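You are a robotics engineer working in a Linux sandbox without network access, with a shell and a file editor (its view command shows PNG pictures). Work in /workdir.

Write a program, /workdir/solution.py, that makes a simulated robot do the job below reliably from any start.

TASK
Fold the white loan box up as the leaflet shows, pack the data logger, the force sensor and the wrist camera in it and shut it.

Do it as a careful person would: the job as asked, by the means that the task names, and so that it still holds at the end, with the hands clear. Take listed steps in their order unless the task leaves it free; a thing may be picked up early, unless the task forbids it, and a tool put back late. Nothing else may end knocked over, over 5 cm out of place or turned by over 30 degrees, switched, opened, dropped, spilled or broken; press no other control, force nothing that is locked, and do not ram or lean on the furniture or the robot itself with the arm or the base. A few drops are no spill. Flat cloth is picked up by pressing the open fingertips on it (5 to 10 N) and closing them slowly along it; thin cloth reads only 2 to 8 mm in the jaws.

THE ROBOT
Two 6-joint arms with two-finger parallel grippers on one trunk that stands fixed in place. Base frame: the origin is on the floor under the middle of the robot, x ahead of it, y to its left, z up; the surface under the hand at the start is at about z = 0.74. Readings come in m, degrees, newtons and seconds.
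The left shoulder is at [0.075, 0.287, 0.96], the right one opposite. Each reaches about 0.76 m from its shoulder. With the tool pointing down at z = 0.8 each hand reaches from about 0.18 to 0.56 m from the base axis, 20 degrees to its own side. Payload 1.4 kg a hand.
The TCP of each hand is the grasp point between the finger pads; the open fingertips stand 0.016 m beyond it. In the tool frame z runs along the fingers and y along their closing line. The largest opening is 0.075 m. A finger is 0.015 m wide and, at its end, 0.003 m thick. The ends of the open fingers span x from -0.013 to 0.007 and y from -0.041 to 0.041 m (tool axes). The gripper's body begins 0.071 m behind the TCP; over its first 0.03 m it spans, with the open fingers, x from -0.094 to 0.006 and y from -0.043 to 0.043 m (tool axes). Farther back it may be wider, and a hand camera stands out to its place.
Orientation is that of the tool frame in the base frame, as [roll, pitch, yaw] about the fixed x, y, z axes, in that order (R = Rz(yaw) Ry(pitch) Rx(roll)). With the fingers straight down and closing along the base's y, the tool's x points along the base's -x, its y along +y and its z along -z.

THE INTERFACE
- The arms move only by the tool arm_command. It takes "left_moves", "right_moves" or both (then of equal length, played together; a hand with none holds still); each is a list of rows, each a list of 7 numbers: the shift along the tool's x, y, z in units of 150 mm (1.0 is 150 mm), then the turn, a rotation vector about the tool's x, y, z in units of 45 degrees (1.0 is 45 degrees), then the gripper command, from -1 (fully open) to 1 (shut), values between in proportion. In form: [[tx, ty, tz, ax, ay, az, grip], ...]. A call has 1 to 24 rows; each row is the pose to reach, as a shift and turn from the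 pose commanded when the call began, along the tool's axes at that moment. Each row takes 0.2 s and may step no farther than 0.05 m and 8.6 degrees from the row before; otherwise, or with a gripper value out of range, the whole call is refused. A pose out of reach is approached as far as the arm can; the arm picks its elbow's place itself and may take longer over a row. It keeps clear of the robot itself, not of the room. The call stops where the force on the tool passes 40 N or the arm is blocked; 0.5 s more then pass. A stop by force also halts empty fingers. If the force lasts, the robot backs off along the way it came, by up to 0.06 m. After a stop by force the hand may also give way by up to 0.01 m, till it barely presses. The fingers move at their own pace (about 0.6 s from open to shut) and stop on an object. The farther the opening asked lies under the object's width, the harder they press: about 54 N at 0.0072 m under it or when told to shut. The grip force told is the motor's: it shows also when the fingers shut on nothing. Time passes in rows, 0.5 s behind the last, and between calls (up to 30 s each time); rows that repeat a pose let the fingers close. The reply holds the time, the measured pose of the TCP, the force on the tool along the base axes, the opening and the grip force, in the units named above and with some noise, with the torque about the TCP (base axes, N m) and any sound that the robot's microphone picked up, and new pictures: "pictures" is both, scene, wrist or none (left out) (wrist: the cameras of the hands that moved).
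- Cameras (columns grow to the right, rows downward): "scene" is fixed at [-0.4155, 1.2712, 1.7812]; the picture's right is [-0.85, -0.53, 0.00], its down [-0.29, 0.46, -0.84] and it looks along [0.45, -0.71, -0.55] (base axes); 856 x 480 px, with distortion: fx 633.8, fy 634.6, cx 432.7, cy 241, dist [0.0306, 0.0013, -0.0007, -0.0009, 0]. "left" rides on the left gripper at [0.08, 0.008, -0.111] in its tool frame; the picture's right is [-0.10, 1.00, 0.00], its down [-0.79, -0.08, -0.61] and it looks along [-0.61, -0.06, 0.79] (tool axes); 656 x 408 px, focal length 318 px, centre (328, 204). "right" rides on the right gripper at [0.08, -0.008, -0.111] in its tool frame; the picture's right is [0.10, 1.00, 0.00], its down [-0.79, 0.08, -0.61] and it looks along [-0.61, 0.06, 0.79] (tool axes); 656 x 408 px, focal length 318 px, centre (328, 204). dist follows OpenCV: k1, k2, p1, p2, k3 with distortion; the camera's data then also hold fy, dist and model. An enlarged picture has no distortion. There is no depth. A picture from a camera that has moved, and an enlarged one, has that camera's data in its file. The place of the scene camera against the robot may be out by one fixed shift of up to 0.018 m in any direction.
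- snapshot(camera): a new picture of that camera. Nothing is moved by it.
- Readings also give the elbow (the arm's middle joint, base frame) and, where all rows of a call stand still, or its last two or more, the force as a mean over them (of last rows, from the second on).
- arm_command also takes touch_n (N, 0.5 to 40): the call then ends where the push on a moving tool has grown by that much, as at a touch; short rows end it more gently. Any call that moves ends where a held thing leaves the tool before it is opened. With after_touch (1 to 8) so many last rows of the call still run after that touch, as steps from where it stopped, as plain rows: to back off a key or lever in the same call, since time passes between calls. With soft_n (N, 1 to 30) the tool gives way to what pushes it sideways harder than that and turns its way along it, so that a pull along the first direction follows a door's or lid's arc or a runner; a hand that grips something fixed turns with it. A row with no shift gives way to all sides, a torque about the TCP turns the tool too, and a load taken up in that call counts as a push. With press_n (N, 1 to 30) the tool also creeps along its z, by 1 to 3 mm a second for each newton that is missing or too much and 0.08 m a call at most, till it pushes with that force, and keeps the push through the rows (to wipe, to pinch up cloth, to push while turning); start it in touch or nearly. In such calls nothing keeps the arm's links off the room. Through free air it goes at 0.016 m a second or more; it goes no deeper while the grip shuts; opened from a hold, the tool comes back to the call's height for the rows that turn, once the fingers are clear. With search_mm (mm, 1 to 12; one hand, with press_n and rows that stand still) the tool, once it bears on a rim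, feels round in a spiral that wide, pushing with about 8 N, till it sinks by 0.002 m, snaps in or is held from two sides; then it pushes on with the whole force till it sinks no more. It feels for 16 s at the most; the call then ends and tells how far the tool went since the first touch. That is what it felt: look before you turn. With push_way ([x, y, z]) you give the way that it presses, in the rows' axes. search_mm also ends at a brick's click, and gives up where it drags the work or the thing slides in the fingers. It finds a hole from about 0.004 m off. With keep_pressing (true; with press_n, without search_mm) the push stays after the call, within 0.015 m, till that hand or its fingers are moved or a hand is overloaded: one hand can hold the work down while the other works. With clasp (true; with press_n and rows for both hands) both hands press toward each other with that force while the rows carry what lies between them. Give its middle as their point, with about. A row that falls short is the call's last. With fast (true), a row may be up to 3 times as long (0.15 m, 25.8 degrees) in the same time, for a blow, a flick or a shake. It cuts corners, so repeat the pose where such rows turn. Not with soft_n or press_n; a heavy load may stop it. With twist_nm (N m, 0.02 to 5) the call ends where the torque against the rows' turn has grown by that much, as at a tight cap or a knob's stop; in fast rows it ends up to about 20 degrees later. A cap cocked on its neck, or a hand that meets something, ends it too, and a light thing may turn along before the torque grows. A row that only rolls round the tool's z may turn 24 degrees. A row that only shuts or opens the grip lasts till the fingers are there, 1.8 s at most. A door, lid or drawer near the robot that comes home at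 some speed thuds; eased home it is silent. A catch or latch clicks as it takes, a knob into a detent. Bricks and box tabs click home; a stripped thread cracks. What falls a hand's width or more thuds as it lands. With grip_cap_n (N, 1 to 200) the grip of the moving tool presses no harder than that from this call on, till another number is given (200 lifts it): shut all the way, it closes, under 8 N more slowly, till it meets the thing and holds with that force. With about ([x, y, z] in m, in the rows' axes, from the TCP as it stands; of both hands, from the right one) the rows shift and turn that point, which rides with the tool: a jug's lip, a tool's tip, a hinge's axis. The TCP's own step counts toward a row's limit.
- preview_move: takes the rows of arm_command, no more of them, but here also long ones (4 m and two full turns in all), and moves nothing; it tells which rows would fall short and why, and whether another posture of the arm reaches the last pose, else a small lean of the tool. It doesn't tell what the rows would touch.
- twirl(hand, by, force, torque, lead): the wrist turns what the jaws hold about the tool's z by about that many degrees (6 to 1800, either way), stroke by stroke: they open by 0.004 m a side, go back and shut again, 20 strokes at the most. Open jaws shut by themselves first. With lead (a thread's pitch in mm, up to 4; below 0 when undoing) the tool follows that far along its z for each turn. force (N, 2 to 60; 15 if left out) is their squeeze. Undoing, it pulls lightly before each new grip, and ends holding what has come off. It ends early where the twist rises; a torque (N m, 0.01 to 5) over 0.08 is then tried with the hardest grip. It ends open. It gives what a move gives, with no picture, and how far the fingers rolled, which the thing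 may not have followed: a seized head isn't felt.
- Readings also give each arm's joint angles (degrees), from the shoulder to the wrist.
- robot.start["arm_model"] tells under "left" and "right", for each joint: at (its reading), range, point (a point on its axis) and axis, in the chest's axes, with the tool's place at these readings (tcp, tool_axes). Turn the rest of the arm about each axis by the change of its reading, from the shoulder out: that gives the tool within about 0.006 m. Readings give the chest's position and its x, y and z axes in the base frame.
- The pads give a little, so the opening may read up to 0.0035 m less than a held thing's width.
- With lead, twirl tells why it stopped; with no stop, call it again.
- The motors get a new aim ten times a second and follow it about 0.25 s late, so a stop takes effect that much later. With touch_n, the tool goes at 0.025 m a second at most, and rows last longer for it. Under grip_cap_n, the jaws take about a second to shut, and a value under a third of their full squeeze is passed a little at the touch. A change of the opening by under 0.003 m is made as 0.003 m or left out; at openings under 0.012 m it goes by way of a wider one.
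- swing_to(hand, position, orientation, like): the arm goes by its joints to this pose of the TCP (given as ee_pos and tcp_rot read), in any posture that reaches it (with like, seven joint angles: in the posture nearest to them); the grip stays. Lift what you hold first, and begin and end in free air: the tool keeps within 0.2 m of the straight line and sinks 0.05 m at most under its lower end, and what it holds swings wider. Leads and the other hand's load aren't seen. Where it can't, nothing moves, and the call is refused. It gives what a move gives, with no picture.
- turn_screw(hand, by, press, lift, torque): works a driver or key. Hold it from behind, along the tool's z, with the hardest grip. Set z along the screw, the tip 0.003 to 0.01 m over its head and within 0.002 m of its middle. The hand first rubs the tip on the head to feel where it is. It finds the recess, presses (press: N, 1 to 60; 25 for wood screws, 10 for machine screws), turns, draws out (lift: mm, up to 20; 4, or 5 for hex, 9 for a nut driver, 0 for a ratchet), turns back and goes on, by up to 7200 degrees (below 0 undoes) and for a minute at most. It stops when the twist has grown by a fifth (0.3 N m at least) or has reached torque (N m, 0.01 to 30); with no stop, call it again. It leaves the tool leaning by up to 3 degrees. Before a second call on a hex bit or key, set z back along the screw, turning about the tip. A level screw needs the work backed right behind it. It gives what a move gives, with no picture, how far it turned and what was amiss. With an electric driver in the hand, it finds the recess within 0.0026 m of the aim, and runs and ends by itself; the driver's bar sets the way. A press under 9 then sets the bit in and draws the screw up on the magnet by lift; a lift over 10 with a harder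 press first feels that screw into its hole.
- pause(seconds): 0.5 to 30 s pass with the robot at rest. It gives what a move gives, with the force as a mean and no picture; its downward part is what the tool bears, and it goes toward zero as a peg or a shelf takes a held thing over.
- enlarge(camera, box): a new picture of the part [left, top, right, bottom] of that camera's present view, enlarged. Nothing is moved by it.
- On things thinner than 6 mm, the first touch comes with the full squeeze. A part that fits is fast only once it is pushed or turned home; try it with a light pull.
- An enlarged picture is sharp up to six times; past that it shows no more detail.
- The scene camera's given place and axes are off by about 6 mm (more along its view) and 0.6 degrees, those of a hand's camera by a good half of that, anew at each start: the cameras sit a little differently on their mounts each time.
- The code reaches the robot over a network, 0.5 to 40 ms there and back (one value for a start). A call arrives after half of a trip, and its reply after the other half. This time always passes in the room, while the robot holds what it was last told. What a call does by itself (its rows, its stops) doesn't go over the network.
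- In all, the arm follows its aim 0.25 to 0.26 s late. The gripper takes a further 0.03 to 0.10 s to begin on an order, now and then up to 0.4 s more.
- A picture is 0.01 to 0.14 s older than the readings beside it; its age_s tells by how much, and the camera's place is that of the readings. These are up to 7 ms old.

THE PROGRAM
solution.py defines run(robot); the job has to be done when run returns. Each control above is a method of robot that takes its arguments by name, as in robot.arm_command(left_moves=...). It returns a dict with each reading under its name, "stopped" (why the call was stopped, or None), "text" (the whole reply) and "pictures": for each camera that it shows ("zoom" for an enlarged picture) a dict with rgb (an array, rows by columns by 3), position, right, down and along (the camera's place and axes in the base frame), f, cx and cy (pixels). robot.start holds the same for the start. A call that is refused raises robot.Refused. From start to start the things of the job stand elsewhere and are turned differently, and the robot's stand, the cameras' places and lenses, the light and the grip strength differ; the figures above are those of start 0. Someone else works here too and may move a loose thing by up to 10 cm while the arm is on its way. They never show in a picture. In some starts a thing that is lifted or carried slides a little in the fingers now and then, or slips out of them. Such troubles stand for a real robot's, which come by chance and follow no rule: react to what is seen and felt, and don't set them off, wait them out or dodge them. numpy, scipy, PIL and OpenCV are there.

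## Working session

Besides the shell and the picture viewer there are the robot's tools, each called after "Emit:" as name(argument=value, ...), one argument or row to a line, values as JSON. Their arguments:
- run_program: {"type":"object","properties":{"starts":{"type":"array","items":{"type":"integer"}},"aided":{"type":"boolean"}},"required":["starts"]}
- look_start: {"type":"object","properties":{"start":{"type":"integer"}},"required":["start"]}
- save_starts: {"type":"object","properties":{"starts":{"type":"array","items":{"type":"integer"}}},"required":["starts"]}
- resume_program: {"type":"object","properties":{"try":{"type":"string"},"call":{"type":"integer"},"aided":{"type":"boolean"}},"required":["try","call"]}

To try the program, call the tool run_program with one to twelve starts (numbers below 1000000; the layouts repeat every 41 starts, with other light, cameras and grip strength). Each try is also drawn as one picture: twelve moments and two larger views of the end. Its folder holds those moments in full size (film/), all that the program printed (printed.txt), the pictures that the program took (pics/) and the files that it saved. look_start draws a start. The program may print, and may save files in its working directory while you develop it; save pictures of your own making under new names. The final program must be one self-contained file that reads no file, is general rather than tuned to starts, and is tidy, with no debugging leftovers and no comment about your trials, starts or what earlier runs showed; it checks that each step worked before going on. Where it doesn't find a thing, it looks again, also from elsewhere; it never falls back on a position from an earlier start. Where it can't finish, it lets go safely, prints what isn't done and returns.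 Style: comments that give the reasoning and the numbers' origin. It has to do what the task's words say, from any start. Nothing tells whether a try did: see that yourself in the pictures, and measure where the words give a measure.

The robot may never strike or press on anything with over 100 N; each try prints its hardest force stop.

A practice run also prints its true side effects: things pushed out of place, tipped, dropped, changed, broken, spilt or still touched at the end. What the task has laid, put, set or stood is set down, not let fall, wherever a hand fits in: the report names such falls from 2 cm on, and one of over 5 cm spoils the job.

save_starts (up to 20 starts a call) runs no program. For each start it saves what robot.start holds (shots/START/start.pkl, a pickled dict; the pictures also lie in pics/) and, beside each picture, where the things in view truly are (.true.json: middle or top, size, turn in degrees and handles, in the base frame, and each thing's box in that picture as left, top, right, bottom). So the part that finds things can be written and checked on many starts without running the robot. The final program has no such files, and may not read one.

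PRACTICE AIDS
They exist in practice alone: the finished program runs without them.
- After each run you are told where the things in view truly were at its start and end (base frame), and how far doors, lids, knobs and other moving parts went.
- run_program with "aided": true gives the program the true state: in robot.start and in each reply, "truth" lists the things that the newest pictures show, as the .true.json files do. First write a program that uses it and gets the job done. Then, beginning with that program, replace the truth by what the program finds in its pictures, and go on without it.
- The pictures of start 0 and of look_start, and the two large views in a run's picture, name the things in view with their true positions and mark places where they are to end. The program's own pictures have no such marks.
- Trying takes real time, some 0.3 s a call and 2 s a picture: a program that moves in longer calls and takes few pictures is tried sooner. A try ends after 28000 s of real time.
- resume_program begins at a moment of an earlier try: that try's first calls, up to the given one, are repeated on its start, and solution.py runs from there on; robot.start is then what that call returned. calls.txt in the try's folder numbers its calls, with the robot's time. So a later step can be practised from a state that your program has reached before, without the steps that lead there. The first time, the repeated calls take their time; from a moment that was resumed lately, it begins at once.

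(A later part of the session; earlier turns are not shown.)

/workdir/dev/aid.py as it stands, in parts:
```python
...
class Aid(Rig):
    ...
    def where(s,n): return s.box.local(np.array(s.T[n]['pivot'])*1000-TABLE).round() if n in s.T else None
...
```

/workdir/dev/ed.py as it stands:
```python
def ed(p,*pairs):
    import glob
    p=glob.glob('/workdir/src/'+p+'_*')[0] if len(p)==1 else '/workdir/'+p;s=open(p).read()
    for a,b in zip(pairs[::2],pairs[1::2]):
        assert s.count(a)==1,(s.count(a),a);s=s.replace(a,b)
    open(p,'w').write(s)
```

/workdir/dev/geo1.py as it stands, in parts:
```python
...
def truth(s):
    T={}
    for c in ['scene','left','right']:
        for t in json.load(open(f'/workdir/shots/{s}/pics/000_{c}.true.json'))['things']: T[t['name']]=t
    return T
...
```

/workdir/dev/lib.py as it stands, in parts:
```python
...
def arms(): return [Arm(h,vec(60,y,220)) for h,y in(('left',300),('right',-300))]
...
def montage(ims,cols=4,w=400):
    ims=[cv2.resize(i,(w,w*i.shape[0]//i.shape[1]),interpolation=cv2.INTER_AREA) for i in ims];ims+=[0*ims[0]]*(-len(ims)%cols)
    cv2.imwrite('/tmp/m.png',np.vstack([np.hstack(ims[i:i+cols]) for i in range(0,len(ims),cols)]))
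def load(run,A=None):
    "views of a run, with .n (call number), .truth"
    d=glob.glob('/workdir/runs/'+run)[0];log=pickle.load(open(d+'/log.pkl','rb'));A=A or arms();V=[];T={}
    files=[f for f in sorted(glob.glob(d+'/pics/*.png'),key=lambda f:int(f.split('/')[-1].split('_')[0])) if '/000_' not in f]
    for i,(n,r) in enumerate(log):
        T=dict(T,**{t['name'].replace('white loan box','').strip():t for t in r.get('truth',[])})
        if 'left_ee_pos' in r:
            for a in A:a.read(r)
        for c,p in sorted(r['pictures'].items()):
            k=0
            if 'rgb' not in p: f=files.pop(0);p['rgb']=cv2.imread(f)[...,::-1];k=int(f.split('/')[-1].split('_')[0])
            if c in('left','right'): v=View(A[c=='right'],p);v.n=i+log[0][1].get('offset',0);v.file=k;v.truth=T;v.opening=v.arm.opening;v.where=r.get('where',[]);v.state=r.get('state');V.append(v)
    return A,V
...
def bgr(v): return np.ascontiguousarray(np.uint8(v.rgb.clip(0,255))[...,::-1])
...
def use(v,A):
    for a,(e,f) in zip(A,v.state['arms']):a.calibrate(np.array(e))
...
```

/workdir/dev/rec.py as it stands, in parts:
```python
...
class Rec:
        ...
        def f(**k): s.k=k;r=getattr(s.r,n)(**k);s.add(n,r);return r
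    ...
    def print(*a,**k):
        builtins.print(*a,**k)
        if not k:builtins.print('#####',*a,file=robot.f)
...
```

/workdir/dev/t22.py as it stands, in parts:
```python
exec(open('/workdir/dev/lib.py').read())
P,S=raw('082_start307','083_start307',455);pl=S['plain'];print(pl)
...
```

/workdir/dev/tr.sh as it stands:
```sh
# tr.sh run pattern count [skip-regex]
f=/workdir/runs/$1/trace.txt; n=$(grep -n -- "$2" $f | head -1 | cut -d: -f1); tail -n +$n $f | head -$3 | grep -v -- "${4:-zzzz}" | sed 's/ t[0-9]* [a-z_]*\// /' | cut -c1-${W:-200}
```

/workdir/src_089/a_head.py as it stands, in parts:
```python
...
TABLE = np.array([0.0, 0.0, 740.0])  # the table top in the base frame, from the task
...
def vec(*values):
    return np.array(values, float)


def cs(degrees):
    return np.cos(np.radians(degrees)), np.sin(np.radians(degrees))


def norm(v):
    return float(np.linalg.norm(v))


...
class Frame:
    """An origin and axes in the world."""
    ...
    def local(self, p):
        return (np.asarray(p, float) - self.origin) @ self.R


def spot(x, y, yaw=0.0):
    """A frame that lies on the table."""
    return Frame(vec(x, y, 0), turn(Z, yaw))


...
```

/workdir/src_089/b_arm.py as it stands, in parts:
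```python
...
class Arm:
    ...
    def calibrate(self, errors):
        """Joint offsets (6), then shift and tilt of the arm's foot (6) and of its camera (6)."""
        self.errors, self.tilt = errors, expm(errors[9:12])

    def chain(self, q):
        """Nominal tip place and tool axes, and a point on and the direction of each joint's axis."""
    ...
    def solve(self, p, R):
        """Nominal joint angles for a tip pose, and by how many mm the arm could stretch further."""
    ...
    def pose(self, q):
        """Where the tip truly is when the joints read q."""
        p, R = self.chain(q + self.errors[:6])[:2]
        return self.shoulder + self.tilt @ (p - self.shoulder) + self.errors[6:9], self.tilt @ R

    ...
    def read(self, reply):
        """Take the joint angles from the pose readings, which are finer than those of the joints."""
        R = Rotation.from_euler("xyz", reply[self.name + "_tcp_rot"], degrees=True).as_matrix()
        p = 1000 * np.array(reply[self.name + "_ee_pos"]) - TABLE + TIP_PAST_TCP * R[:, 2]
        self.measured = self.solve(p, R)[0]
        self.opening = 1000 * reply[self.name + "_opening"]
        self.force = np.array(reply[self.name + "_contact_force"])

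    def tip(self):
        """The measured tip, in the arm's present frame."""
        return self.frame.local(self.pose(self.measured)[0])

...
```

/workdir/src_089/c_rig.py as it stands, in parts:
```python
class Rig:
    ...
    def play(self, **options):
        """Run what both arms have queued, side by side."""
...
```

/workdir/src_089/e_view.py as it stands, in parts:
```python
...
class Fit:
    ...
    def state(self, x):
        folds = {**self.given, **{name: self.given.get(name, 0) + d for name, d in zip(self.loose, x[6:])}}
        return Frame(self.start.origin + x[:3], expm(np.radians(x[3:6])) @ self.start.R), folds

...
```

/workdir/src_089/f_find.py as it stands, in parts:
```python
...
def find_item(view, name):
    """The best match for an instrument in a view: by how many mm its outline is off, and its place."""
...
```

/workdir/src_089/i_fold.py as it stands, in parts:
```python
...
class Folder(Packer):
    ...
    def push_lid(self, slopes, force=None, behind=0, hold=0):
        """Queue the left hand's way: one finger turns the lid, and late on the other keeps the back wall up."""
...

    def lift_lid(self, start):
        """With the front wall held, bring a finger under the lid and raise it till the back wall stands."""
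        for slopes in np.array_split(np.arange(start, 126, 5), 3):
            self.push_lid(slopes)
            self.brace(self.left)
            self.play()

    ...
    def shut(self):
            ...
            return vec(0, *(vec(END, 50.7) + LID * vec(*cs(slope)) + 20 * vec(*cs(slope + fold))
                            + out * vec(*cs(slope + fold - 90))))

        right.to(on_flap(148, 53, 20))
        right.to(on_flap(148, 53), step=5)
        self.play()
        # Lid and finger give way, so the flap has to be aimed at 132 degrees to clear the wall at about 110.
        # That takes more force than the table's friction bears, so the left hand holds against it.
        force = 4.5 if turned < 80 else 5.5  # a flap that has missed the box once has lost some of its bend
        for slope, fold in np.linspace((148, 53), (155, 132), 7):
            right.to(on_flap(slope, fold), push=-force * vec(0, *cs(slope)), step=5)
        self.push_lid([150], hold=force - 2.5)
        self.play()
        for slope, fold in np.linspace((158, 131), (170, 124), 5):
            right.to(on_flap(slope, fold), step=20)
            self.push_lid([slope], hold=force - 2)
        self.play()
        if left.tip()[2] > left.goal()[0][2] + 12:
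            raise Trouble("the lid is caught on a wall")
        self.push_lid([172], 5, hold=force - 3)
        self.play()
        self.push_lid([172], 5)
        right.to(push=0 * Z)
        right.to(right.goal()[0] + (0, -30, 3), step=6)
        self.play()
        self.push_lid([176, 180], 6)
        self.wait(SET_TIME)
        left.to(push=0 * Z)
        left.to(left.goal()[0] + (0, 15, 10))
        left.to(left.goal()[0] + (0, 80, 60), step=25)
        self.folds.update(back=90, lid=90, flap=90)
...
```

```bash
cd /workdir && grep -n "#####" runs/089_start194/trace.txt; W=130 dev/tr.sh 089_start194 'approach' 75 "fit" | head -70
```

```text
59:##### Could not make room: the data logger cannot be got at
428:##### Could not pack the instruments: the data logger is not in the jaws, which read 0.0 mm
498:##### The box is folded, packed and shut.
53 view |[-3 14 1] 2/0
56 take r[418 -152 28] e[-2 0 0] F[0 0 0] o75.0 |[-3 14 1] 2/0
57 take r[419 -151 6] e[-1 1 0] F[1 0 2] o75.0 |[-3 14 1] 2/0
58 grip r[419 -152 3] e[-1 0 -3] F[0 1 4] o41.6 |[-3 14 1] 2/0
60 put r[317 -321 43] e[-3 -1 -2] F[2 0 -2] o41.6 |[-3 14 1] 2/0
61 put r[319 -321 4] e[-1 -1 -1] F[0 1 2] o41.6 |[-3 14 1] 2/0
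62 release r[319 -321 4] e[-1 -1 -1] F[0 0 4] o41.6 |[-3 14 1] 2/0
63 release r[319 -321 3] e[-1 -1 -2] F[-1 0 1] o53.6 |[-3 14 1] 2/0
64 put r[322 -321 79] e[2 -1 -1] F[0 0 -1] o53.6 |[-3 14 1] 2/0
65 view |[-3 14 1] 2/0
68 take r[535 -122 23] e[-3 2 -5] F[1 1 1] o74.7 |[-3 14 1] 2/0
69 take r[536 -122 5] e[-2 2 -1] F[0 0 2] o74.7 |[-3 14 1] 2/0
70 grip r[535 -122 3] e[-2 2 -3] F[-2 0 3] o50.9 |[-3 14 1] 2/0
72 put r[413 -320 42] e[-7 0 -3] F[2 0 -2] o50.9 |[-3 14 1] 2/0
73 put r[415 -321 2] e[-5 -1 -3] F[0 0 2] o50.9 |[-3 14 1] 2/0
74 release r[415 -321 2] e[-5 -1 -3] F[-1 0 3] o50.9 |[-3 14 1] 2/0
75 release r[415 -321 2] e[-5 -1 -3] F[-2 0 4] o63.1 |[-3 14 1] 2/0
76 put r[423 -319 78] e[3 1 -2] F[1 1 -1] o63.1 |[-3 14 1] 2/0
77 view |[-3 14 1] 2/0
80 view |[-3 14 1] 2/0
83 view |[-3 14 1] 2/0
86 view |[-3 14 1] 2/0
89 view |[-3 14 1] 2/0
92 view |[-3 14 1] 2/0
95 view |[-3 14 1] 2/0
98 view |[-3 14 1] 2/0
101 view |[-3 14 1] 2/0
104 view |[-3 14 1] 2/0
107 view |[-3 14 1] 2/0
110 view |[-3 14 1] 2/0
113 view |[-3 14 1] 2/0
116 view |[-3 14 1] 2/0
119 view |[-3 14 1] 2/0
122 view |[-3 14 1] 2/0
125 view |[-3 14 1] 2/0
128 view |[-3 14 1] 2/0
131 view |[-3 14 1] 2/0
134 view |[-3 14 1] 2/0
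##### Could not make room: the data logger cannot be got at
137 regain |[-3 14 1] 2/0
138 regain |[-3 14 1] 2/0
139 release l[324 432 204] e[-2 -2 -5] F[-1 -1 -1] o75.0 |[-3 14 1] 2/0
140 let_go l[309 300 200] e[-1 0 0] F[1 1 0] o75.0 |[-3 14 1] 2/0
141 release r[646 -182 60] e[1 1 3] F[-4 -1 1] o75.0 |[-3 14 1] 2/0
142 let_go r[305 -202 201] e[-5 -2 1] F[0 -1 1] o75.0 |[-3 14 1] 2/0
143 view |[-3 14 1] 2/0
146 take r[642 -179 15] e[-7 -1 -13] F[2 0 0] o75.0 |[-3 14 1] 2/0
147 take r[644 -178 7] e[-5 -1 1] F[1 0 7] o74.7 |[-3 14 1] 2/0
148 grip r[648 -176 6] e[-1 2 0] F[-3 0 6] o43.5 |[-3 14 1] 2/0
150 put r[362 -398 41] e[-8 2 -4] F[1 -1 -2] o43.5 |[-3 14 1] 2/0
151 put r[365 -399 5] e[-5 1 0] F[-2 2 8] o43.5 |[-3 14 1] 2/0
152 release r[365 -399 5] e[-5 1 0] F[-3 1 8] o43.5 |[-3 14 1] 2/0
153 release r[365 -396 6] e[-5 4 1] F[-4 1 11] o55.3 |[-3 14 1] 2/0
154 put r[376 -398 82] e[6 2 2] F[0 0 -2] o55.5 |[-3 14 1] 2/0
155 look_at_box l[310 300 199] e[0 0 -1] F[1 0 0] o75.0 r[311 -200 200] e[1 0 0] F[-1 0 -2] o75.0 |[-3 14 1] 2/0
160 drag l[366 343 0] e[2 0 -2] F[0 1 9] o0.0 r[448 91 3] e[-9 -3 1] F[-1 0 13] o0.0 |[-2 13 2] 2/0
161 drag l[378 236 0] e[6 11 0] F[-2 4 10] o0.0 r[362 -38 4] e[1 6 1] F[3 4 6] o0.0 |[-63 -73 2] -13/0
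162 drag l[377 234 0] e[6 9 0] F[-2 5 10] o0.0 r[361 -40 4] e[0 3 1] F[2 5 7] o0.0 |[-64 -75 2] -13/0
163 drag l[376 230 0] e[4 4 0] F[0 5 10] o0.0 r[360 -43 3] e[-1 0 1] F[3 3 8] o0.0 |[-67 -77 1] -13/0
164 drag l[374 227 0] e[3 2 0] F[0 5 10] o0.0 r[358 -45 3] e[-3 -2 1] F[2 2 8] o0.0 |[-68 -79 2] -13/0
165 drag l[378 227 57] e[4 1 -3] F[-1 0 -2] o0.0 r[358 -45 60] e[0 0 0] F[0 0 -1] o0.0 |[-68 -79 2] -13/0
166 look_at_box l[312 300 201] e[2 0 1] F[2 0 2] o75.0 r[311 -201 202] e[1 -1 2] F[1 0 1] o75.0 |[11 30 2] 7/0
171 survey r[308 -332 198] e[-2 -2 -2] F[-1 0 -1] o75.0 |[-1 12 2] 2/0
172 view |[-1 12 2] 2/0
175 view |[-1 12 2] 2/0
178 view |[-1 12 2] 2/0
181 view |[-1 12 2] 2/0
184 view |[-1 12 2] 2/0
187 view |[-1 12 2] 2/0
190 survey l[311 432 198] e[1 2 -2] F[-1 -2 -2] o75.0 |[-1 12 2] 2/0
```

```bash
cd /workdir && cat > dev/t24.py <<'E'
# where the right finger bears on the flap (along, normal) at each stage
import sys,re,glob,pickle,numpy as np
exec(open('/workdir/dev/lib.py').read())
for d in sorted(sum((glob.glob('/workdir/runs/'+g) for g in sys.argv[1:]),[])):
    try: log=pickle.load(open(d+'/log.pkl','rb'))
    except Exception: continue
    T={};out=[];seen=False;A=arms();v0=None
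    for i,(n,r) in enumerate(log):
        T.update({t['name'].replace('white loan box','').strip():t for t in r.get('truth',[])})
        g={''.join(w[0] for w in n.split()):v['now'] for n,v in T.items() if 'now' in v}
        w=r['where']
        if 'shut' in w and w[-1]=='lift_lid': seen=True;out=[] if len(out)<3 else out
        elif seen and w[-1]=='shut' and len(out)<5:
            b=spot(*r['state']['box']);u=lambda a:vec(*cs(a));a=A[1];a.calibrate(np.array(r['state']['arms'][1][0]));a.frame=b;a.read(r)
            v=b.local(np.array(T['']['centre'])*1000)[1];v0=v if v0 is None else v0
            s=g['bw']+g['l'];h=vec(81.5,1.5)+49.1*u(g['bw'])+151.4*u(s);f=a.tip()[1:]-(v-v0,0)-h
            out.append('%3.0f/%3.0f r%3.0f n%3.0f (%3.0f %2.0f)'%(s,g['lf'],f@u(s+g['lf']),f@u(s+g['lf']-90),*(h+42*u(s+g['lf']))))
    if out: print(d.split('/')[-1][:13].ljust(13),' | '.join([out[1][:17],out[2][:17]]+out[3:5]))
E
python3 dev/t24.py '089_*' '076_start19*' 085_start300
```

```text
076_start193  144/ 62 r 26 n  1 | 151/102 r 32 n  1 | 168/106 r 30 n  2 (-61 41) | 170/105 r 24 n  2 (-61 34)
076_start194  145/ 59 r 26 n  1 | 151/100 r 31 n -1 | 168/103 r 28 n  0 (-63 40) | 172/ 98 r 18 n  0 (-66 29)
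076_start197  148/ 59 r 21 n  6 | 155/ 97 r 22 n  0 | 173/ 91 r 15 n  1 (-70 28) | 176/ 90 r  6 n  1 (-70 19)
076_start198  146/ 59 r 24 n  3 | 153/ 99 r 28 n -1 | 169/103 r 27 n  1 (-63 38) | 170/102 r 23 n  1 (-63 34)
076_start199  146/ 60 r 25 n  3 | 152/105 r 30 n  2 | 168/106 r 26 n  2 (-61 39) | 171/102 r 21 n  2 (-63 33)
085_start300  148/ 59 r 23 n  5 | 155/ 97 r 24 n  1 | 173/ 91 r 15 n  3 (-70 26) | 177/ 89 r  5 n  2 (-70 16)
089_start148  145/ 64 r 27 n  4 | 148/113 r 40 n  2 | 165/117 r 36 n  4 (-57 48) | 166/116 r 36 n  4 (-57 46)
089_start167  149/ 59 r 19 n  7 | 153/104 r 30 n -0 | 168/113 r 30 n -0 (-59 41) | 168/112 r 30 n  0 (-59 40)
089_start194  146/ 59 r 26 n  1 | 150/105 r 33 n -1 | 165/112 r 37 n  1 (-60 49) | 166/112 r 33 n  1 (-60 45)
089_start197  148/ 59 r 21 n  5 | 152/103 r 28 n  0 | 168/112 r 26 n  2 (-58 40) | 170/110 r 26 n  2 (-59 36)
089_start200  146/ 60 r 27 n  2 | 149/110 r 40 n  1 | 165/117 r 35 n  2 (-56 48) | 166/117 r 35 n  2 (-57 47)
089_start205  146/ 60 r 27 n  2 | 150/107 r 36 n  2 | 166/114 r 36 n  3 (-58 47) | 166/114 r 36 n  3 (-58 46)
089_start208  149/ 60 r 18 n  7 | 154/106 r 27 n -0 | 168/115 r 31 n  2 (-57 42) | 168/115 r 31 n  2 (-57 40)
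089_start240  146/ 61 r 26 n  3 | 150/109 r 34 n  3 | 166/117 r 35 n  2 (-56 47) | 166/117 r 35 n  2 (-56 46)
089_start300  149/ 59 r 21 n  7 | 153/102 r 26 n -1 | 169/112 r 29 n  1 (-59 38) | 170/111 r 29 n  1 (-59 36)
089_start307  147/ 60 r 24 n  4 | 150/109 r 33 n  2 | 165/118 r 38 n  3 (-56 49) | 165/118 r 38 n  3 (-56 48)
```

```bash
cd /workdir && python3 - <<'E'
exec(open('/workdir/dev/ed.py').read())
ed('i','''force = 4.5 if turned < 80 else 5.5''','''force = 5 if turned < 80 else 6''',
'''np.linspace((148, 53), (155, 132), 7)''','''np.linspace((148, 53), (152.5, 132), 7)''',
'''self.push_lid([150], hold=force - 2.5)''','''self.push_lid([151], 3.5, hold=force - 3)''',
'''np.linspace((158, 131), (170, 124), 5)''','''np.linspace((156, 131), (168, 124), 5)''',
'''self.push_lid([slope], hold=force - 2)''','''self.push_lid([slope + 2], 4.5, hold=force - 2.5)''',
'''self.push_lid([172], 5, hold=force - 3)
        self.play()
        self.push_lid([172], 5)
''','''self.push_lid([172], 6, hold=force - 3.5)
        self.play()
        self.push_lid([172], 6)
''')
E
sed -n '/def shut/,/def let_go/p' src/i_fold.py | tail -n 36; python3 - <<'E'
exec(open('/workdir/dev/lib.py').read())
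A,V=load('089_start194')
for v in V:
    if 76<v.n<145:
        use(v,A);e,p=find_item(v,'data logger');t=v.truth['data logger'];hp,R=v.arm.pose(v.q)
        print(v.n,v.where[-2],hp.round(),round(Frame(hp,R).yaw),'err %.1f'%e,p and (p.origin.round(),round(p.yaw)),np.round(t['centre'][:2],3)*1000,np.round(v.state['items']['data logger']))
montage([bgr(v) for v in V if v.n in(79,82,85,145)],2,560)
E
```

```text
        def on_flap(slope, fold, out=2):
            """A point halfway down the flap's outside, so that the flap's end gets into the box before the finger."""
            return vec(0, *(vec(END, 50.7) + LID * vec(*cs(slope)) + 20 * vec(*cs(slope + fold))
                            + out * vec(*cs(slope + fold - 90))))

        right.to(on_flap(148, 53, 20))
        right.to(on_flap(148, 53), step=5)
        self.play()
        # Lid and finger give way, so the flap has to be aimed at 132 degrees to clear the wall at about 110.
        # That takes more force than the table's friction bears, so the left hand holds against it.
        force = 5 if turned < 80 else 6  # a flap that has missed the box once has lost some of its bend
        for slope, fold in np.linspace((148, 53), (152.5, 132), 7):
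            right.to(on_flap(slope, fold), push=-force * vec(0, *cs(slope)), step=5)
        self.push_lid([151], 3.5, hold=force - 3)
        self.play()
        for slope, fold in np.linspace((156, 131), (168, 124), 5):
            right.to(on_flap(slope, fold), step=20)
            self.push_lid([slope + 2], 4.5, hold=force - 2.5)
        self.play()
        if left.tip()[2] > left.goal()[0][2] + 12:
            raise Trouble("the lid is caught on a wall")
        self.push_lid([172], 6, hold=force - 3.5)
        self.play()
        self.push_lid([172], 6)
        right.to(push=0 * Z)
        right.to(right.goal()[0] + (0, -30, 3), step=6)
        self.play()
        self.push_lid([176, 180], 6)
        self.wait(SET_TIME)
        left.to(push=0 * Z)
        left.to(left.goal()[0] + (0, 15, 10))
        left.to(left.goal()[0] + (0, 80, 60), step=25)
        self.folds.update(back=90, lid=90, flap=90)
        return self.wait(3)

    def let_go(self):
79 approach [ 617. -179.   60.] 148 err 7.7 (array([ 680., -179.,    0.]), 148) [ 627. -164.] [ 624. -181.  147.]
82 look_out [ 277. -300.  193.] -180 err 6.8 (array([ 569., -203.,    0.]), 5) [ 627. -164.] [ 624. -181.  147.]
85 look_out [ 419. -199.  187.] -180 err 0.6 (array([ 623., -181.,    0.]), 147) [ 627. -164.] [ 624. -181.  147.]
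88 approach [ 624. -181.   66.] 147 err 4.0 (array([ 660., -181.,    0.]), 145) [ 627. -164.] [ 623. -181.  147.]
91 look_out [ 278. -299.  193.] 180 err 6.5 (array([ 602., -198.,    0.]), 4) [ 627. -164.] [ 623. -181.  147.]
94 look_out [ 419. -199.  186.] -180 err 0.5 (array([ 624., -181.,    0.]), 147) [ 627. -164.] [ 623. -181.  147.]
97 approach [ 626. -180.   65.] 147 err 10.3 (array([ 691., -183.,    0.]), 61) [ 627. -164.] [ 624. -181.  147.]
100 look_out [ 279. -299.  193.] 180 err 6.7 (array([ 573., -203.,    0.]), 5) [ 627. -164.] [ 624. -181.  147.]
103 look_out [ 419. -199.  186.] -180 err 0.5 (array([ 624., -181.,    0.]), 147) [ 627. -164.] [ 624. -181.  147.]
106 approach [ 624. -181.   64.] 147 err 6.2 (array([ 675., -180.,    0.]), 146) [ 627. -164.] [ 624. -181.  147.]
109 look_out [ 278. -299.  193.] 180 err 7.1 (array([ 581., -203.,    0.]), 5) [ 627. -164.] [ 624. -181.  147.]
112 look_out [ 419. -199.  187.] -180 err 0.6 (array([ 624., -182.,    0.]), 147) [ 627. -164.] [ 624. -181.  147.]
115 approach [ 625. -181.   65.] 147 err 5.7 (array([ 672., -180.,    0.]), 145) [ 626. -164.] [ 624. -182.  147.]
118 look_out [ 277. -299.  192.] -180 err 6.9 (array([ 563., -204.,    0.]), 5) [ 626. -164.] [ 624. -182.  147.]
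121 look_out [ 420. -199.  186.] -180 err 0.5 (array([ 624., -181.,    0.]), 147) [ 626. -164.] [ 624. -182.  147.]
124 approach [ 625. -181.   65.] 147 err 6.6 (array([ 679., -181.,    0.]), 144) [ 626. -164.] [ 624. -181.  147.]
127 look_out [ 278. -300.  191.] -180 err 6.8 (array([ 574., -202.,    0.]), 5) [ 626. -164.] [ 624. -181.  147.]
130 look_out [ 422. -199.  187.] -180 err 0.5 (array([ 623., -181.,    0.]), 147) [ 626. -164.] [ 624. -181.  147.]
133 approach [ 624. -182.   63.] 147 err 3.1 (array([ 653., -181.,    0.]), 145) [ 626. -164.] [ 623. -181.  147.]
136 approach [ 645. -182.   49.] 159 err 0.9 (array([ 637., -179.,    0.]), 146) [ 626. -164.] [ 653. -181.  145.]
```

View /tmp/m.png

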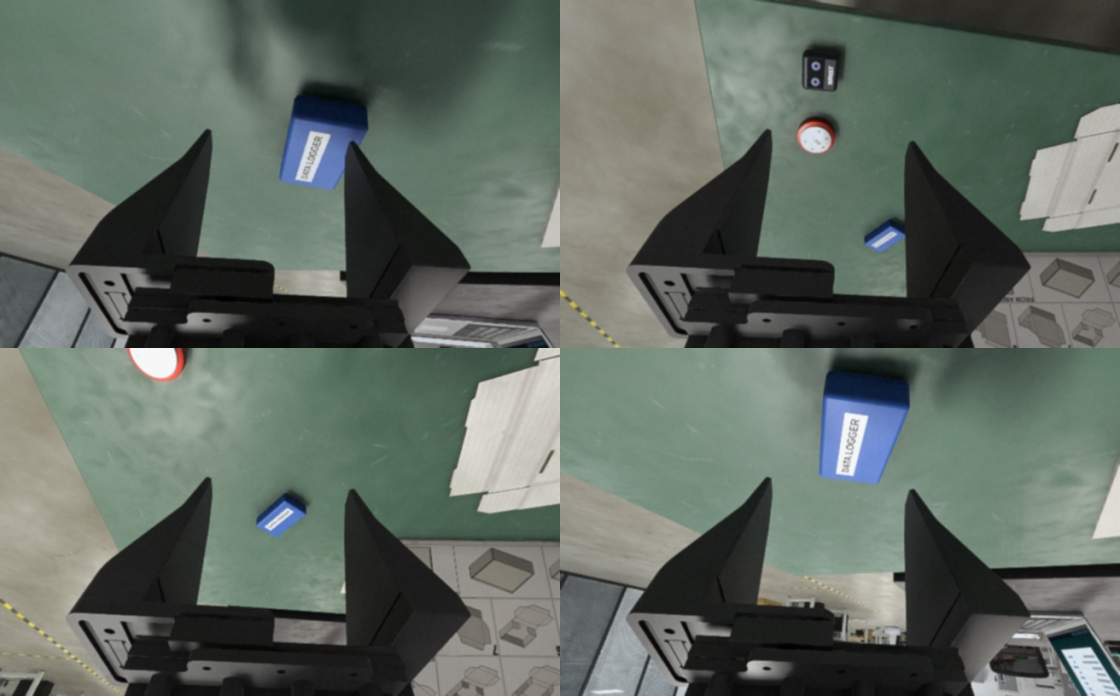

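```bash
cd /workdir && python3 - <<'E'
import pickle,glob,numpy as np,collections
M=collections.defaultdict(list)
for d in sorted(glob.glob('/workdir/runs/089_*/log.pkl')):
    log=pickle.load(open(d,'rb'))
    for i,(n,r) in enumerate(log):
        if n=='snapshot' and 'clock' in log[i-2][1] and 'left_ee_pos' in log[i-2][1]:
            c=list(r['pictures'])[0];m=1000*np.linalg.norm(np.subtract(log[i-1][1][c+'_ee_pos'],log[i-2][1][c+'_ee_pos']))
            M[r['where'][-2]].append(m)
            if '194' in d and 76<i<100: print(i,r['where'][-2],round(m,1),round(r['pictures'][c]['age_s'],2),end=' | ')
print()
for k,v in M.items(): print(k,len(v),np.percentile(v,[50,75,90,97,100]).round(1))
E
```

```text
79 approach 12.6 0.13 | 82 look_out 4.9 0.13 | 85 look_out 0.4 0.12 | 88 approach 4.3 0.12 | 91 look_out 0.4 0.11 | 94 look_out 1.3 0.13 | 97 approach 1.8 0.12 | 
survey 252 [2.2 3.6 4.9 6.5 9. ]
look_out 50 [0.7 1.4 2.6 4.9 6.7]
approach 84 [ 2.3  3.1  5.4  9.3 17.3]
look_at_box 261 [0.6 2.2 4.  5.8 6.9]
astray 10 [1.9 2.4 3.2 3.7 4. ]
```

```bash
cd /workdir && python3 - <<'E'
exec(open('/workdir/dev/lib.py').read())
log=pickle.load(open('/workdir/runs/089_start194/log.pkl','rb'))
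for i in (77,78,95,96,131,132,134,135,143,144):
    n,r=log[i];print(i,n,r['clock'],r['right_ee_pos'],r['right_tcp_rot'],r['right_joint angles'],r['right_contact_force'])
A,V=load('089_start194')
for v in V:
    if v.n in(67,79,85,97,133,136,145): print(v.n,v.mount.origin,np.degrees(v.q),log[v.n][1]['pictures']['right']['position'])
montage([bgr(v) for v in V if v.n in(79,88,97,106,133,136)],3,400)
E
```

```text
77 arm_command 106.3 [0.6256, -0.1552, 0.8264] [174.7, 27.3, 148.6] [16.0, 68.9, 0.0, 33.4, 54.7, 105.9, 42.8] [-5.2, -2.4, -0.3]
78 pause 107.3 [0.6164, -0.1583, 0.8183] [176.8, 25.9, 148.0] [16.1, 69.5, 0.0, 33.4, 56.8, 106.7, 44.3] [-4.6, -1.1, 0.4]
95 arm_command 128.3 [0.6251, -0.158, 0.822] [175.1, 27.2, 148.4] [15.8, 68.9, 0.0, 34.3, 54.1, 106.1, 43.0] [-5.1, -1.9, -1.3]
96 pause 129.4 [0.6249, -0.1591, 0.8234] [175.2, 27.3, 147.4] [15.8, 69.0, 0.0, 33.8, 54.8, 106.6, 43.9] [-5.2, -1.1, 0.2]
131 arm_command 172.7 [0.6283, -0.1588, 0.828] [174.2, 27.8, 146.9] [15.7, 68.5, 0.0, 34.0, 54.0, 106.4, 43.9] [-3.8, -0.8, 0.2]
132 pause 173.8 [0.6231, -0.1606, 0.8212] [175.4, 27.1, 147.3] [15.7, 68.5, 0.0, 35.1, 54.2, 106.6, 44.0] [-5.7, -2.0, -0.8]
134 arm_command 175.3 [0.6414, -0.1618, 0.808] [177.4, 30.6, 159.0] [15.4, 71.0, 0.0, 34.2, 47.9, 105.4, 32.0] [0.5, 0.3, 0.3]
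135 pause 176.3 [0.6426, -0.1619, 0.8081] [177.4, 30.8, 159.5] [15.4, 71.0, 0.0, 34.3, 47.5, 105.3, 31.4] [-0.9, 0.1, -0.3]
143 arm_command 189.8 [0.6341, -0.1556, 0.825] [175.3, 31.7, 147.8] [16.9, 67.7, 0.0, 36.9, 49.8, 110.0, 43.2] [-5.4, -2.8, 0.7]
144 pause 190.8 [0.6321, -0.157, 0.8238] [175.9, 31.4, 147.3] [16.9, 68.1, 0.0, 36.3, 50.9, 110.4, 43.9] [-6.6, -2.3, 1.3]
67 [  81.    -7.8 -126.1] [22.  64.7 40.8 65.5 87.9 -0.8] [ 0.4 -0.2  0.9]
79 [  82.3   -9.3 -125.2] [ 16.1  69.4  33.7  56.6 106.7  44.4] [ 0.5 -0.1  0.9]
85 [  81.2   -8.1 -126.5] [16.3 20.8 86.7 58.4 90.8 13.7] [ 0.3 -0.2  1. ]
97 [  80.7   -8.3 -126.7] [ 15.8  69.1  33.6  54.9 106.6  43.9] [ 0.5 -0.1  0.9]
133 [  80.6   -8.5 -126.2] [ 15.7  68.5  35.2  54.2 106.6  44. ] [ 0.5 -0.1  0.9]
136 [  81.1   -8.4 -126.5] [ 15.4  71.1  34.2  47.5 105.3  31.5] [ 0.5 -0.1  0.9]
145 [  80.7   -8.6 -126.5] [ 16.9  68.2  36.1  51.  110.5  43.9] [ 0.5 -0.1  0.9]
```

View /tmp/m.png

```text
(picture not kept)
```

```bash
cd /workdir; cat > dev/t25.py <<'E'
# views taken while the arm was moving: camera place against the reading just before
exec(open('/workdir/dev/lib.py').read())
rows=[]
for d in sorted(sum((glob.glob('/workdir/runs/%s/log.pkl'%g) for g in sys.argv[1:]),[])):
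    log=pickle.load(open(d,'rb'));A=arms();L={'left':[],'right':[]}
    for i,(n,r) in enumerate(log):
        if n=='snapshot' and 'left_ee_pos' in log[i-1][1]:
            c=list(r['pictures'])[0];a=A[c=='right'];a.read(log[i-1][1]);p,R=a.chain(a.measured)[:2]
            L[c].append(((1000*vec(*r['pictures'][c]['position'])-TABLE-p)@R,a.solve(p,R)[1],norm(a.force),d.split('/')[-2],i,r['where'][-2],p.round(),np.degrees(a.measured).round()))
    for l in L.values():
        m=np.median([x[0] for x in l],0);rows+=[(norm(x[0]-m),*x[1:]) for x in l]
print(len(rows))
for x in sorted(rows,key=lambda x:x[1]):
    if x[0]>.45 or x[1]<13 or x[2]>4.5: print('dev %.2f stretch %.0f F %.1f'%x[:3],*x[3:])
E
python3 dev/t25.py '089_*' '076_*' '077_*' '083_*' '073_*' '072_*' | head -70
```

```text
4699
dev 0.24 stretch 6 F 4.1 073_start134 85 approach [570. -84.  72.] [ 34.  72.  32.  72. 110. -95.]
dev 0.34 stretch 6 F 1.3 089_start240 446 approach [ 529. -302.   65.] [  2.  70.  32.  80.  92. -15.]
dev 0.51 stretch 6 F 4.9 072_start99 100 approach [560. -64.  63.] [25. 70. 32. 62. 92. 12.]
dev 0.29 stretch 7 F 5.4 072_start99 52 approach [ 534. -194.   63.] [12. 70. 32. 76. 90. 11.]
dev 0.27 stretch 7 F 4.3 077_start180 79 approach [ 532. -101.   66.] [ 25.  69.  32.  75.  84. -57.]
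dev 0.33 stretch 7 F 5.6 077_start192 91 approach [ 571. -305.   62.] [-1. 69. 32. 70. 90.  1.]
dev 0.34 stretch 7 F 1.9 076_start203 65 approach [ 542. -198.   72.] [ 6. 69. 33. 81. 88. 67.]
dev 0.30 stretch 7 F 2.1 076_start194 109 approach [ 648. -163.   62.] [ 16.  71.  33.  50. 108.  37.]
dev 0.53 stretch 7 F 5.0 076_start194 79 approach [ 627. -160.   69.] [ 16.  69.  33.  56. 107.  44.]
dev 0.66 stretch 7 F 5.8 072_start94 77 approach [ 559. -200.   68.] [ 6. 69. 33. 79. 89. 84.]
dev 0.57 stretch 7 F 5.7 076_start194 88 approach [ 631. -162.   71.] [ 16.  69.  33.  56. 107.  44.]
dev 0.54 stretch 7 F 5.4 076_start194 97 approach [ 631. -162.   70.] [ 16.  69.  33.  55. 107.  44.]
dev 0.47 stretch 8 F 5.3 089_start194 97 approach [ 632. -162.   69.] [ 16.  69.  34.  55. 107.  44.]
dev 2.14 stretch 8 F 4.7 089_start194 79 approach [ 623. -161.   64.] [ 16.  69.  34.  57. 107.  44.]
dev 0.22 stretch 8 F 0.9 089_start167 67 approach [ 677. -246.   60.] [ 4. 71. 34. 43. 87.  3.]
dev 0.48 stretch 8 F 6.0 089_start194 124 approach [ 631. -163.   69.] [ 16.  69.  34.  55. 106.  44.]
dev 0.41 stretch 8 F 1.0 089_start194 136 approach [ 651. -164.   54.] [ 15.  71.  34.  48. 105.  31.]
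dev 0.15 stretch 8 F 4.8 076_start200 79 approach [ 537. -118.   68.] [ 25.  68.  34.  76.  90. -67.]
dev 0.17 stretch 8 F 5.8 089_start194 115 approach [ 631. -163.   69.] [ 16.  69.  34.  55. 107.  44.]
dev 0.62 stretch 8 F 1.3 089_start167 78 approach [ 592. -265.   59.] [  8.  69.  34.  75.  87. -95.]
dev 0.42 stretch 8 F 3.0 072_start97 67 approach [448. -35.  67.] [33. 68. 34. 78. 89. 10.]
dev 0.50 stretch 8 F 4.9 089_start300 64 approach [ 581. -201.   66.] [ 10.  68.  34.  69.  77. -52.]
dev 0.84 stretch 8 F 1.0 089_start167 74 approach [ 582. -249.   65.] [-0. 69. 35. 75. 88. 82.]
dev 0.40 stretch 9 F 1.6 073_start147 79 approach [ 616. -122.   58.] [17. 70. 35. 52. 88.  2.]
dev 0.39 stretch 9 F 4.7 073_start149 79 approach [ 601. -195.   65.] [11. 68. 35. 60. 88. -2.]
dev 0.34 stretch 9 F 6.6 089_start194 106 approach [ 630. -163.   69.] [ 16.  68.  35.  54. 106.  44.]
dev 0.51 stretch 9 F 5.8 089_start194 88 approach [ 630. -162.   70.] [ 16.  68.  35.  54. 107.  44.]
dev 0.29 stretch 9 F 1.3 089_start200 79 approach [ 534. -116.   68.] [17. 68. 35. 75. 89. 62.]
dev 0.73 stretch 9 F 1.0 072_start90 114 approach [ 605. -225.   63.] [ 10.  68.  35.  64. 108.  54.]
dev 0.53 stretch 9 F 6.1 089_start194 133 approach [ 630. -163.   67.] [ 16.  68.  35.  54. 107.  44.]
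dev 0.40 stretch 9 F 3.2 089_start208 90 approach [ 578. -260.   57.] [  5.  68.  35.  70.  79. -53.]
dev 0.19 stretch 9 F 6.3 083_start300 64 approach [ 580. -200.   67.] [ 10.  67.  35.  68.  77. -51.]
dev 0.20 stretch 9 F 2.5 073_start150 93 approach [ 583. -101.   66.] [22. 68. 35. 58. 96. 18.]
dev 0.60 stretch 10 F 7.1 089_start194 145 approach [ 640. -161.   70.] [ 17.  68.  36.  51. 110.  44.]
dev 0.34 stretch 10 F 3.4 072_start90 123 approach [ 582. -303.   62.] [ -1.  67.  36.  69. 100.  49.]
dev 0.59 stretch 10 F 3.3 077_start168 81 approach [ 617. -215.   56.] [10. 68. 36. 56. 97. 20.]
dev 0.40 stretch 10 F 5.8 076_start194 106 approach [ 630. -163.   70.] [ 16.  67.  37.  53. 107.  44.]
dev 0.69 stretch 10 F 4.9 072_start96 93 approach [ 598. -118.   60.] [ 22.  68.  37.  56. 108.  38.]
dev 0.56 stretch 10 F 2.0 072_start84 67 approach [343.  85.  67.] [53. 67. 37. 75. 89.  5.]
dev 0.38 stretch 11 F 4.1 089_start200 67 approach [ 533. -221.   62.] [ 9. 67. 37. 74. 91. 11.]
dev 0.32 stretch 11 F 4.1 073_start149 67 approach [567. -95.  60.] [22. 67. 37. 59. 88. -2.]
dev 0.34 stretch 11 F 5.2 077_start207 79 approach [461.  43.  72.] [35. 66. 37. 75. 89. 99.]
dev 0.52 stretch 11 F 3.8 077_start240 576 approach [ 522. -303.   61.] [  2.  68.  37.  78.  92. -15.]
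dev 0.79 stretch 12 F 5.7 073_start148 76 approach [ 528. -138.   64.] [13. 67. 39. 78. 88. 83.]
dev 0.41 stretch 12 F 5.0 089_start208 64 approach [ 640. -183.   69.] [10. 67. 39. 48. 87.  3.]
dev 0.60 stretch 12 F 1.1 072_start90 126 approach [ 594. -311.   63.] [ -0.  66.  39.  64. 103.  47.]
dev 0.23 stretch 12 F 5.4 077_start207 67 approach [341.  81.  72.] [53. 65. 39. 75. 89.  4.]
dev 0.17 stretch 12 F 4.7 076_start200 67 approach [ 531. -218.   62.] [ 9. 66. 39. 73. 91. 11.]
dev 0.30 stretch 14 F 6.0 076_start204 79 approach [ 493. -108.   68.] [ 26.  65.  40.  74.  91. -20.]
dev 0.26 stretch 14 F 4.6 089_start167 108 approach [ 608. -262.   67.] [  1.  65.  40.  60.  71. -51.]
dev 0.73 stretch 14 F 5.2 089_start148 77 approach [ 528. -139.   64.] [13. 66. 41. 77. 87. 83.]
dev 0.21 stretch 14 F 5.6 073_start150 96 approach [ 597. -101.   62.] [22. 66. 41. 51. 99. 21.]
dev 0.85 stretch 14 F 5.1 073_start150 75 approach [512. -77.  65.] [ 31.  65.  41.  75.  90. -82.]
dev 0.41 stretch 14 F 5.7 076_start167 64 approach [ 638. -186.   65.] [10. 66. 41. 46. 87.  3.]
dev 0.38 stretch 14 F 5.1 089_start194 67 approach [ 528. -104.   65.] [22. 65. 41. 65. 88. -1.]
dev 0.22 stretch 15 F 4.8 076_start194 67 approach [ 529. -103.   65.] [22. 65. 41. 65. 88. -1.]
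dev 0.23 stretch 15 F 6.1 072_start97 88 approach [ 581. -152.   65.] [ 14.  65.  41.  60.  76. -42.]
dev 0.24 stretch 16 F 4.9 089_start208 93 approach [ 602. -262.   68.] [  1.  64.  42.  61.  71. -55.]
dev 0.37 stretch 16 F 5.3 077_start192 64 approach [ 541. -214.   64.] [ 13.  64.  42.  73.  86. -53.]
dev 0.40 stretch 16 F 5.1 072_start97 522 approach [ 520. -327.   63.] [-3. 65. 42. 74. 90. -4.]
dev 0.34 stretch 16 F 4.9 077_start208 93 approach [ 588. -259.   66.] [  3.  64.  42.  63.  75. -54.]
dev 0.30 stretch 16 F 5.2 076_start201 67 approach [ 588. -150.   71.] [ 16.  64.  43.  56.  87. -15.]
dev 0.30 stretch 16 F 5.5 072_start99 78 approach [446.  12.  66.] [35. 64. 43. 71. 90. 56.]
dev 0.42 stretch 17 F 5.3 076_start194 167 survey [403.  12.  80.] [ 35.  63.  43.  78.  62. -50.]
dev 0.28 stretch 17 F 5.9 072_start84 79 approach [463.  53.  68.] [41. 63. 43. 57. 89. -0.]
dev 0.16 stretch 18 F 5.2 072_start104 79 approach [ 583. -109.   70.] [20. 63. 44. 52. 89. -1.]
dev 0.20 stretch 18 F 4.6 077_start192 82 approach [ 654. -302.   59.] [-0. 65. 44. 42. 90.  1.]
dev 0.45 stretch 18 F 2.6 073_start134 94 approach [ 538. -105.   69.] [18. 63. 44. 70. 90. 81.]
dev 0.39 stretch 18 F 6.0 089_start194 202 survey [401.  10.  80.] [ 35.  63.  44.  78.  62. -50.]Traceback (most recent call last):
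  File "/workdir/dev/t25.py", line 14, in <module>
    if x[0]>.45 or x[1]<13 or x[2]>4.5: print('dev %.2f stretch %.0f F %.1f'%x[:3],*x[3:])
                                        ~~~~~^^^^^^^^^^^^^^^^^^^^^^^^^^^^^^^^^^^^^^^^^^^^^
BrokenPipeError: [Errno 32] Broken pipe
```

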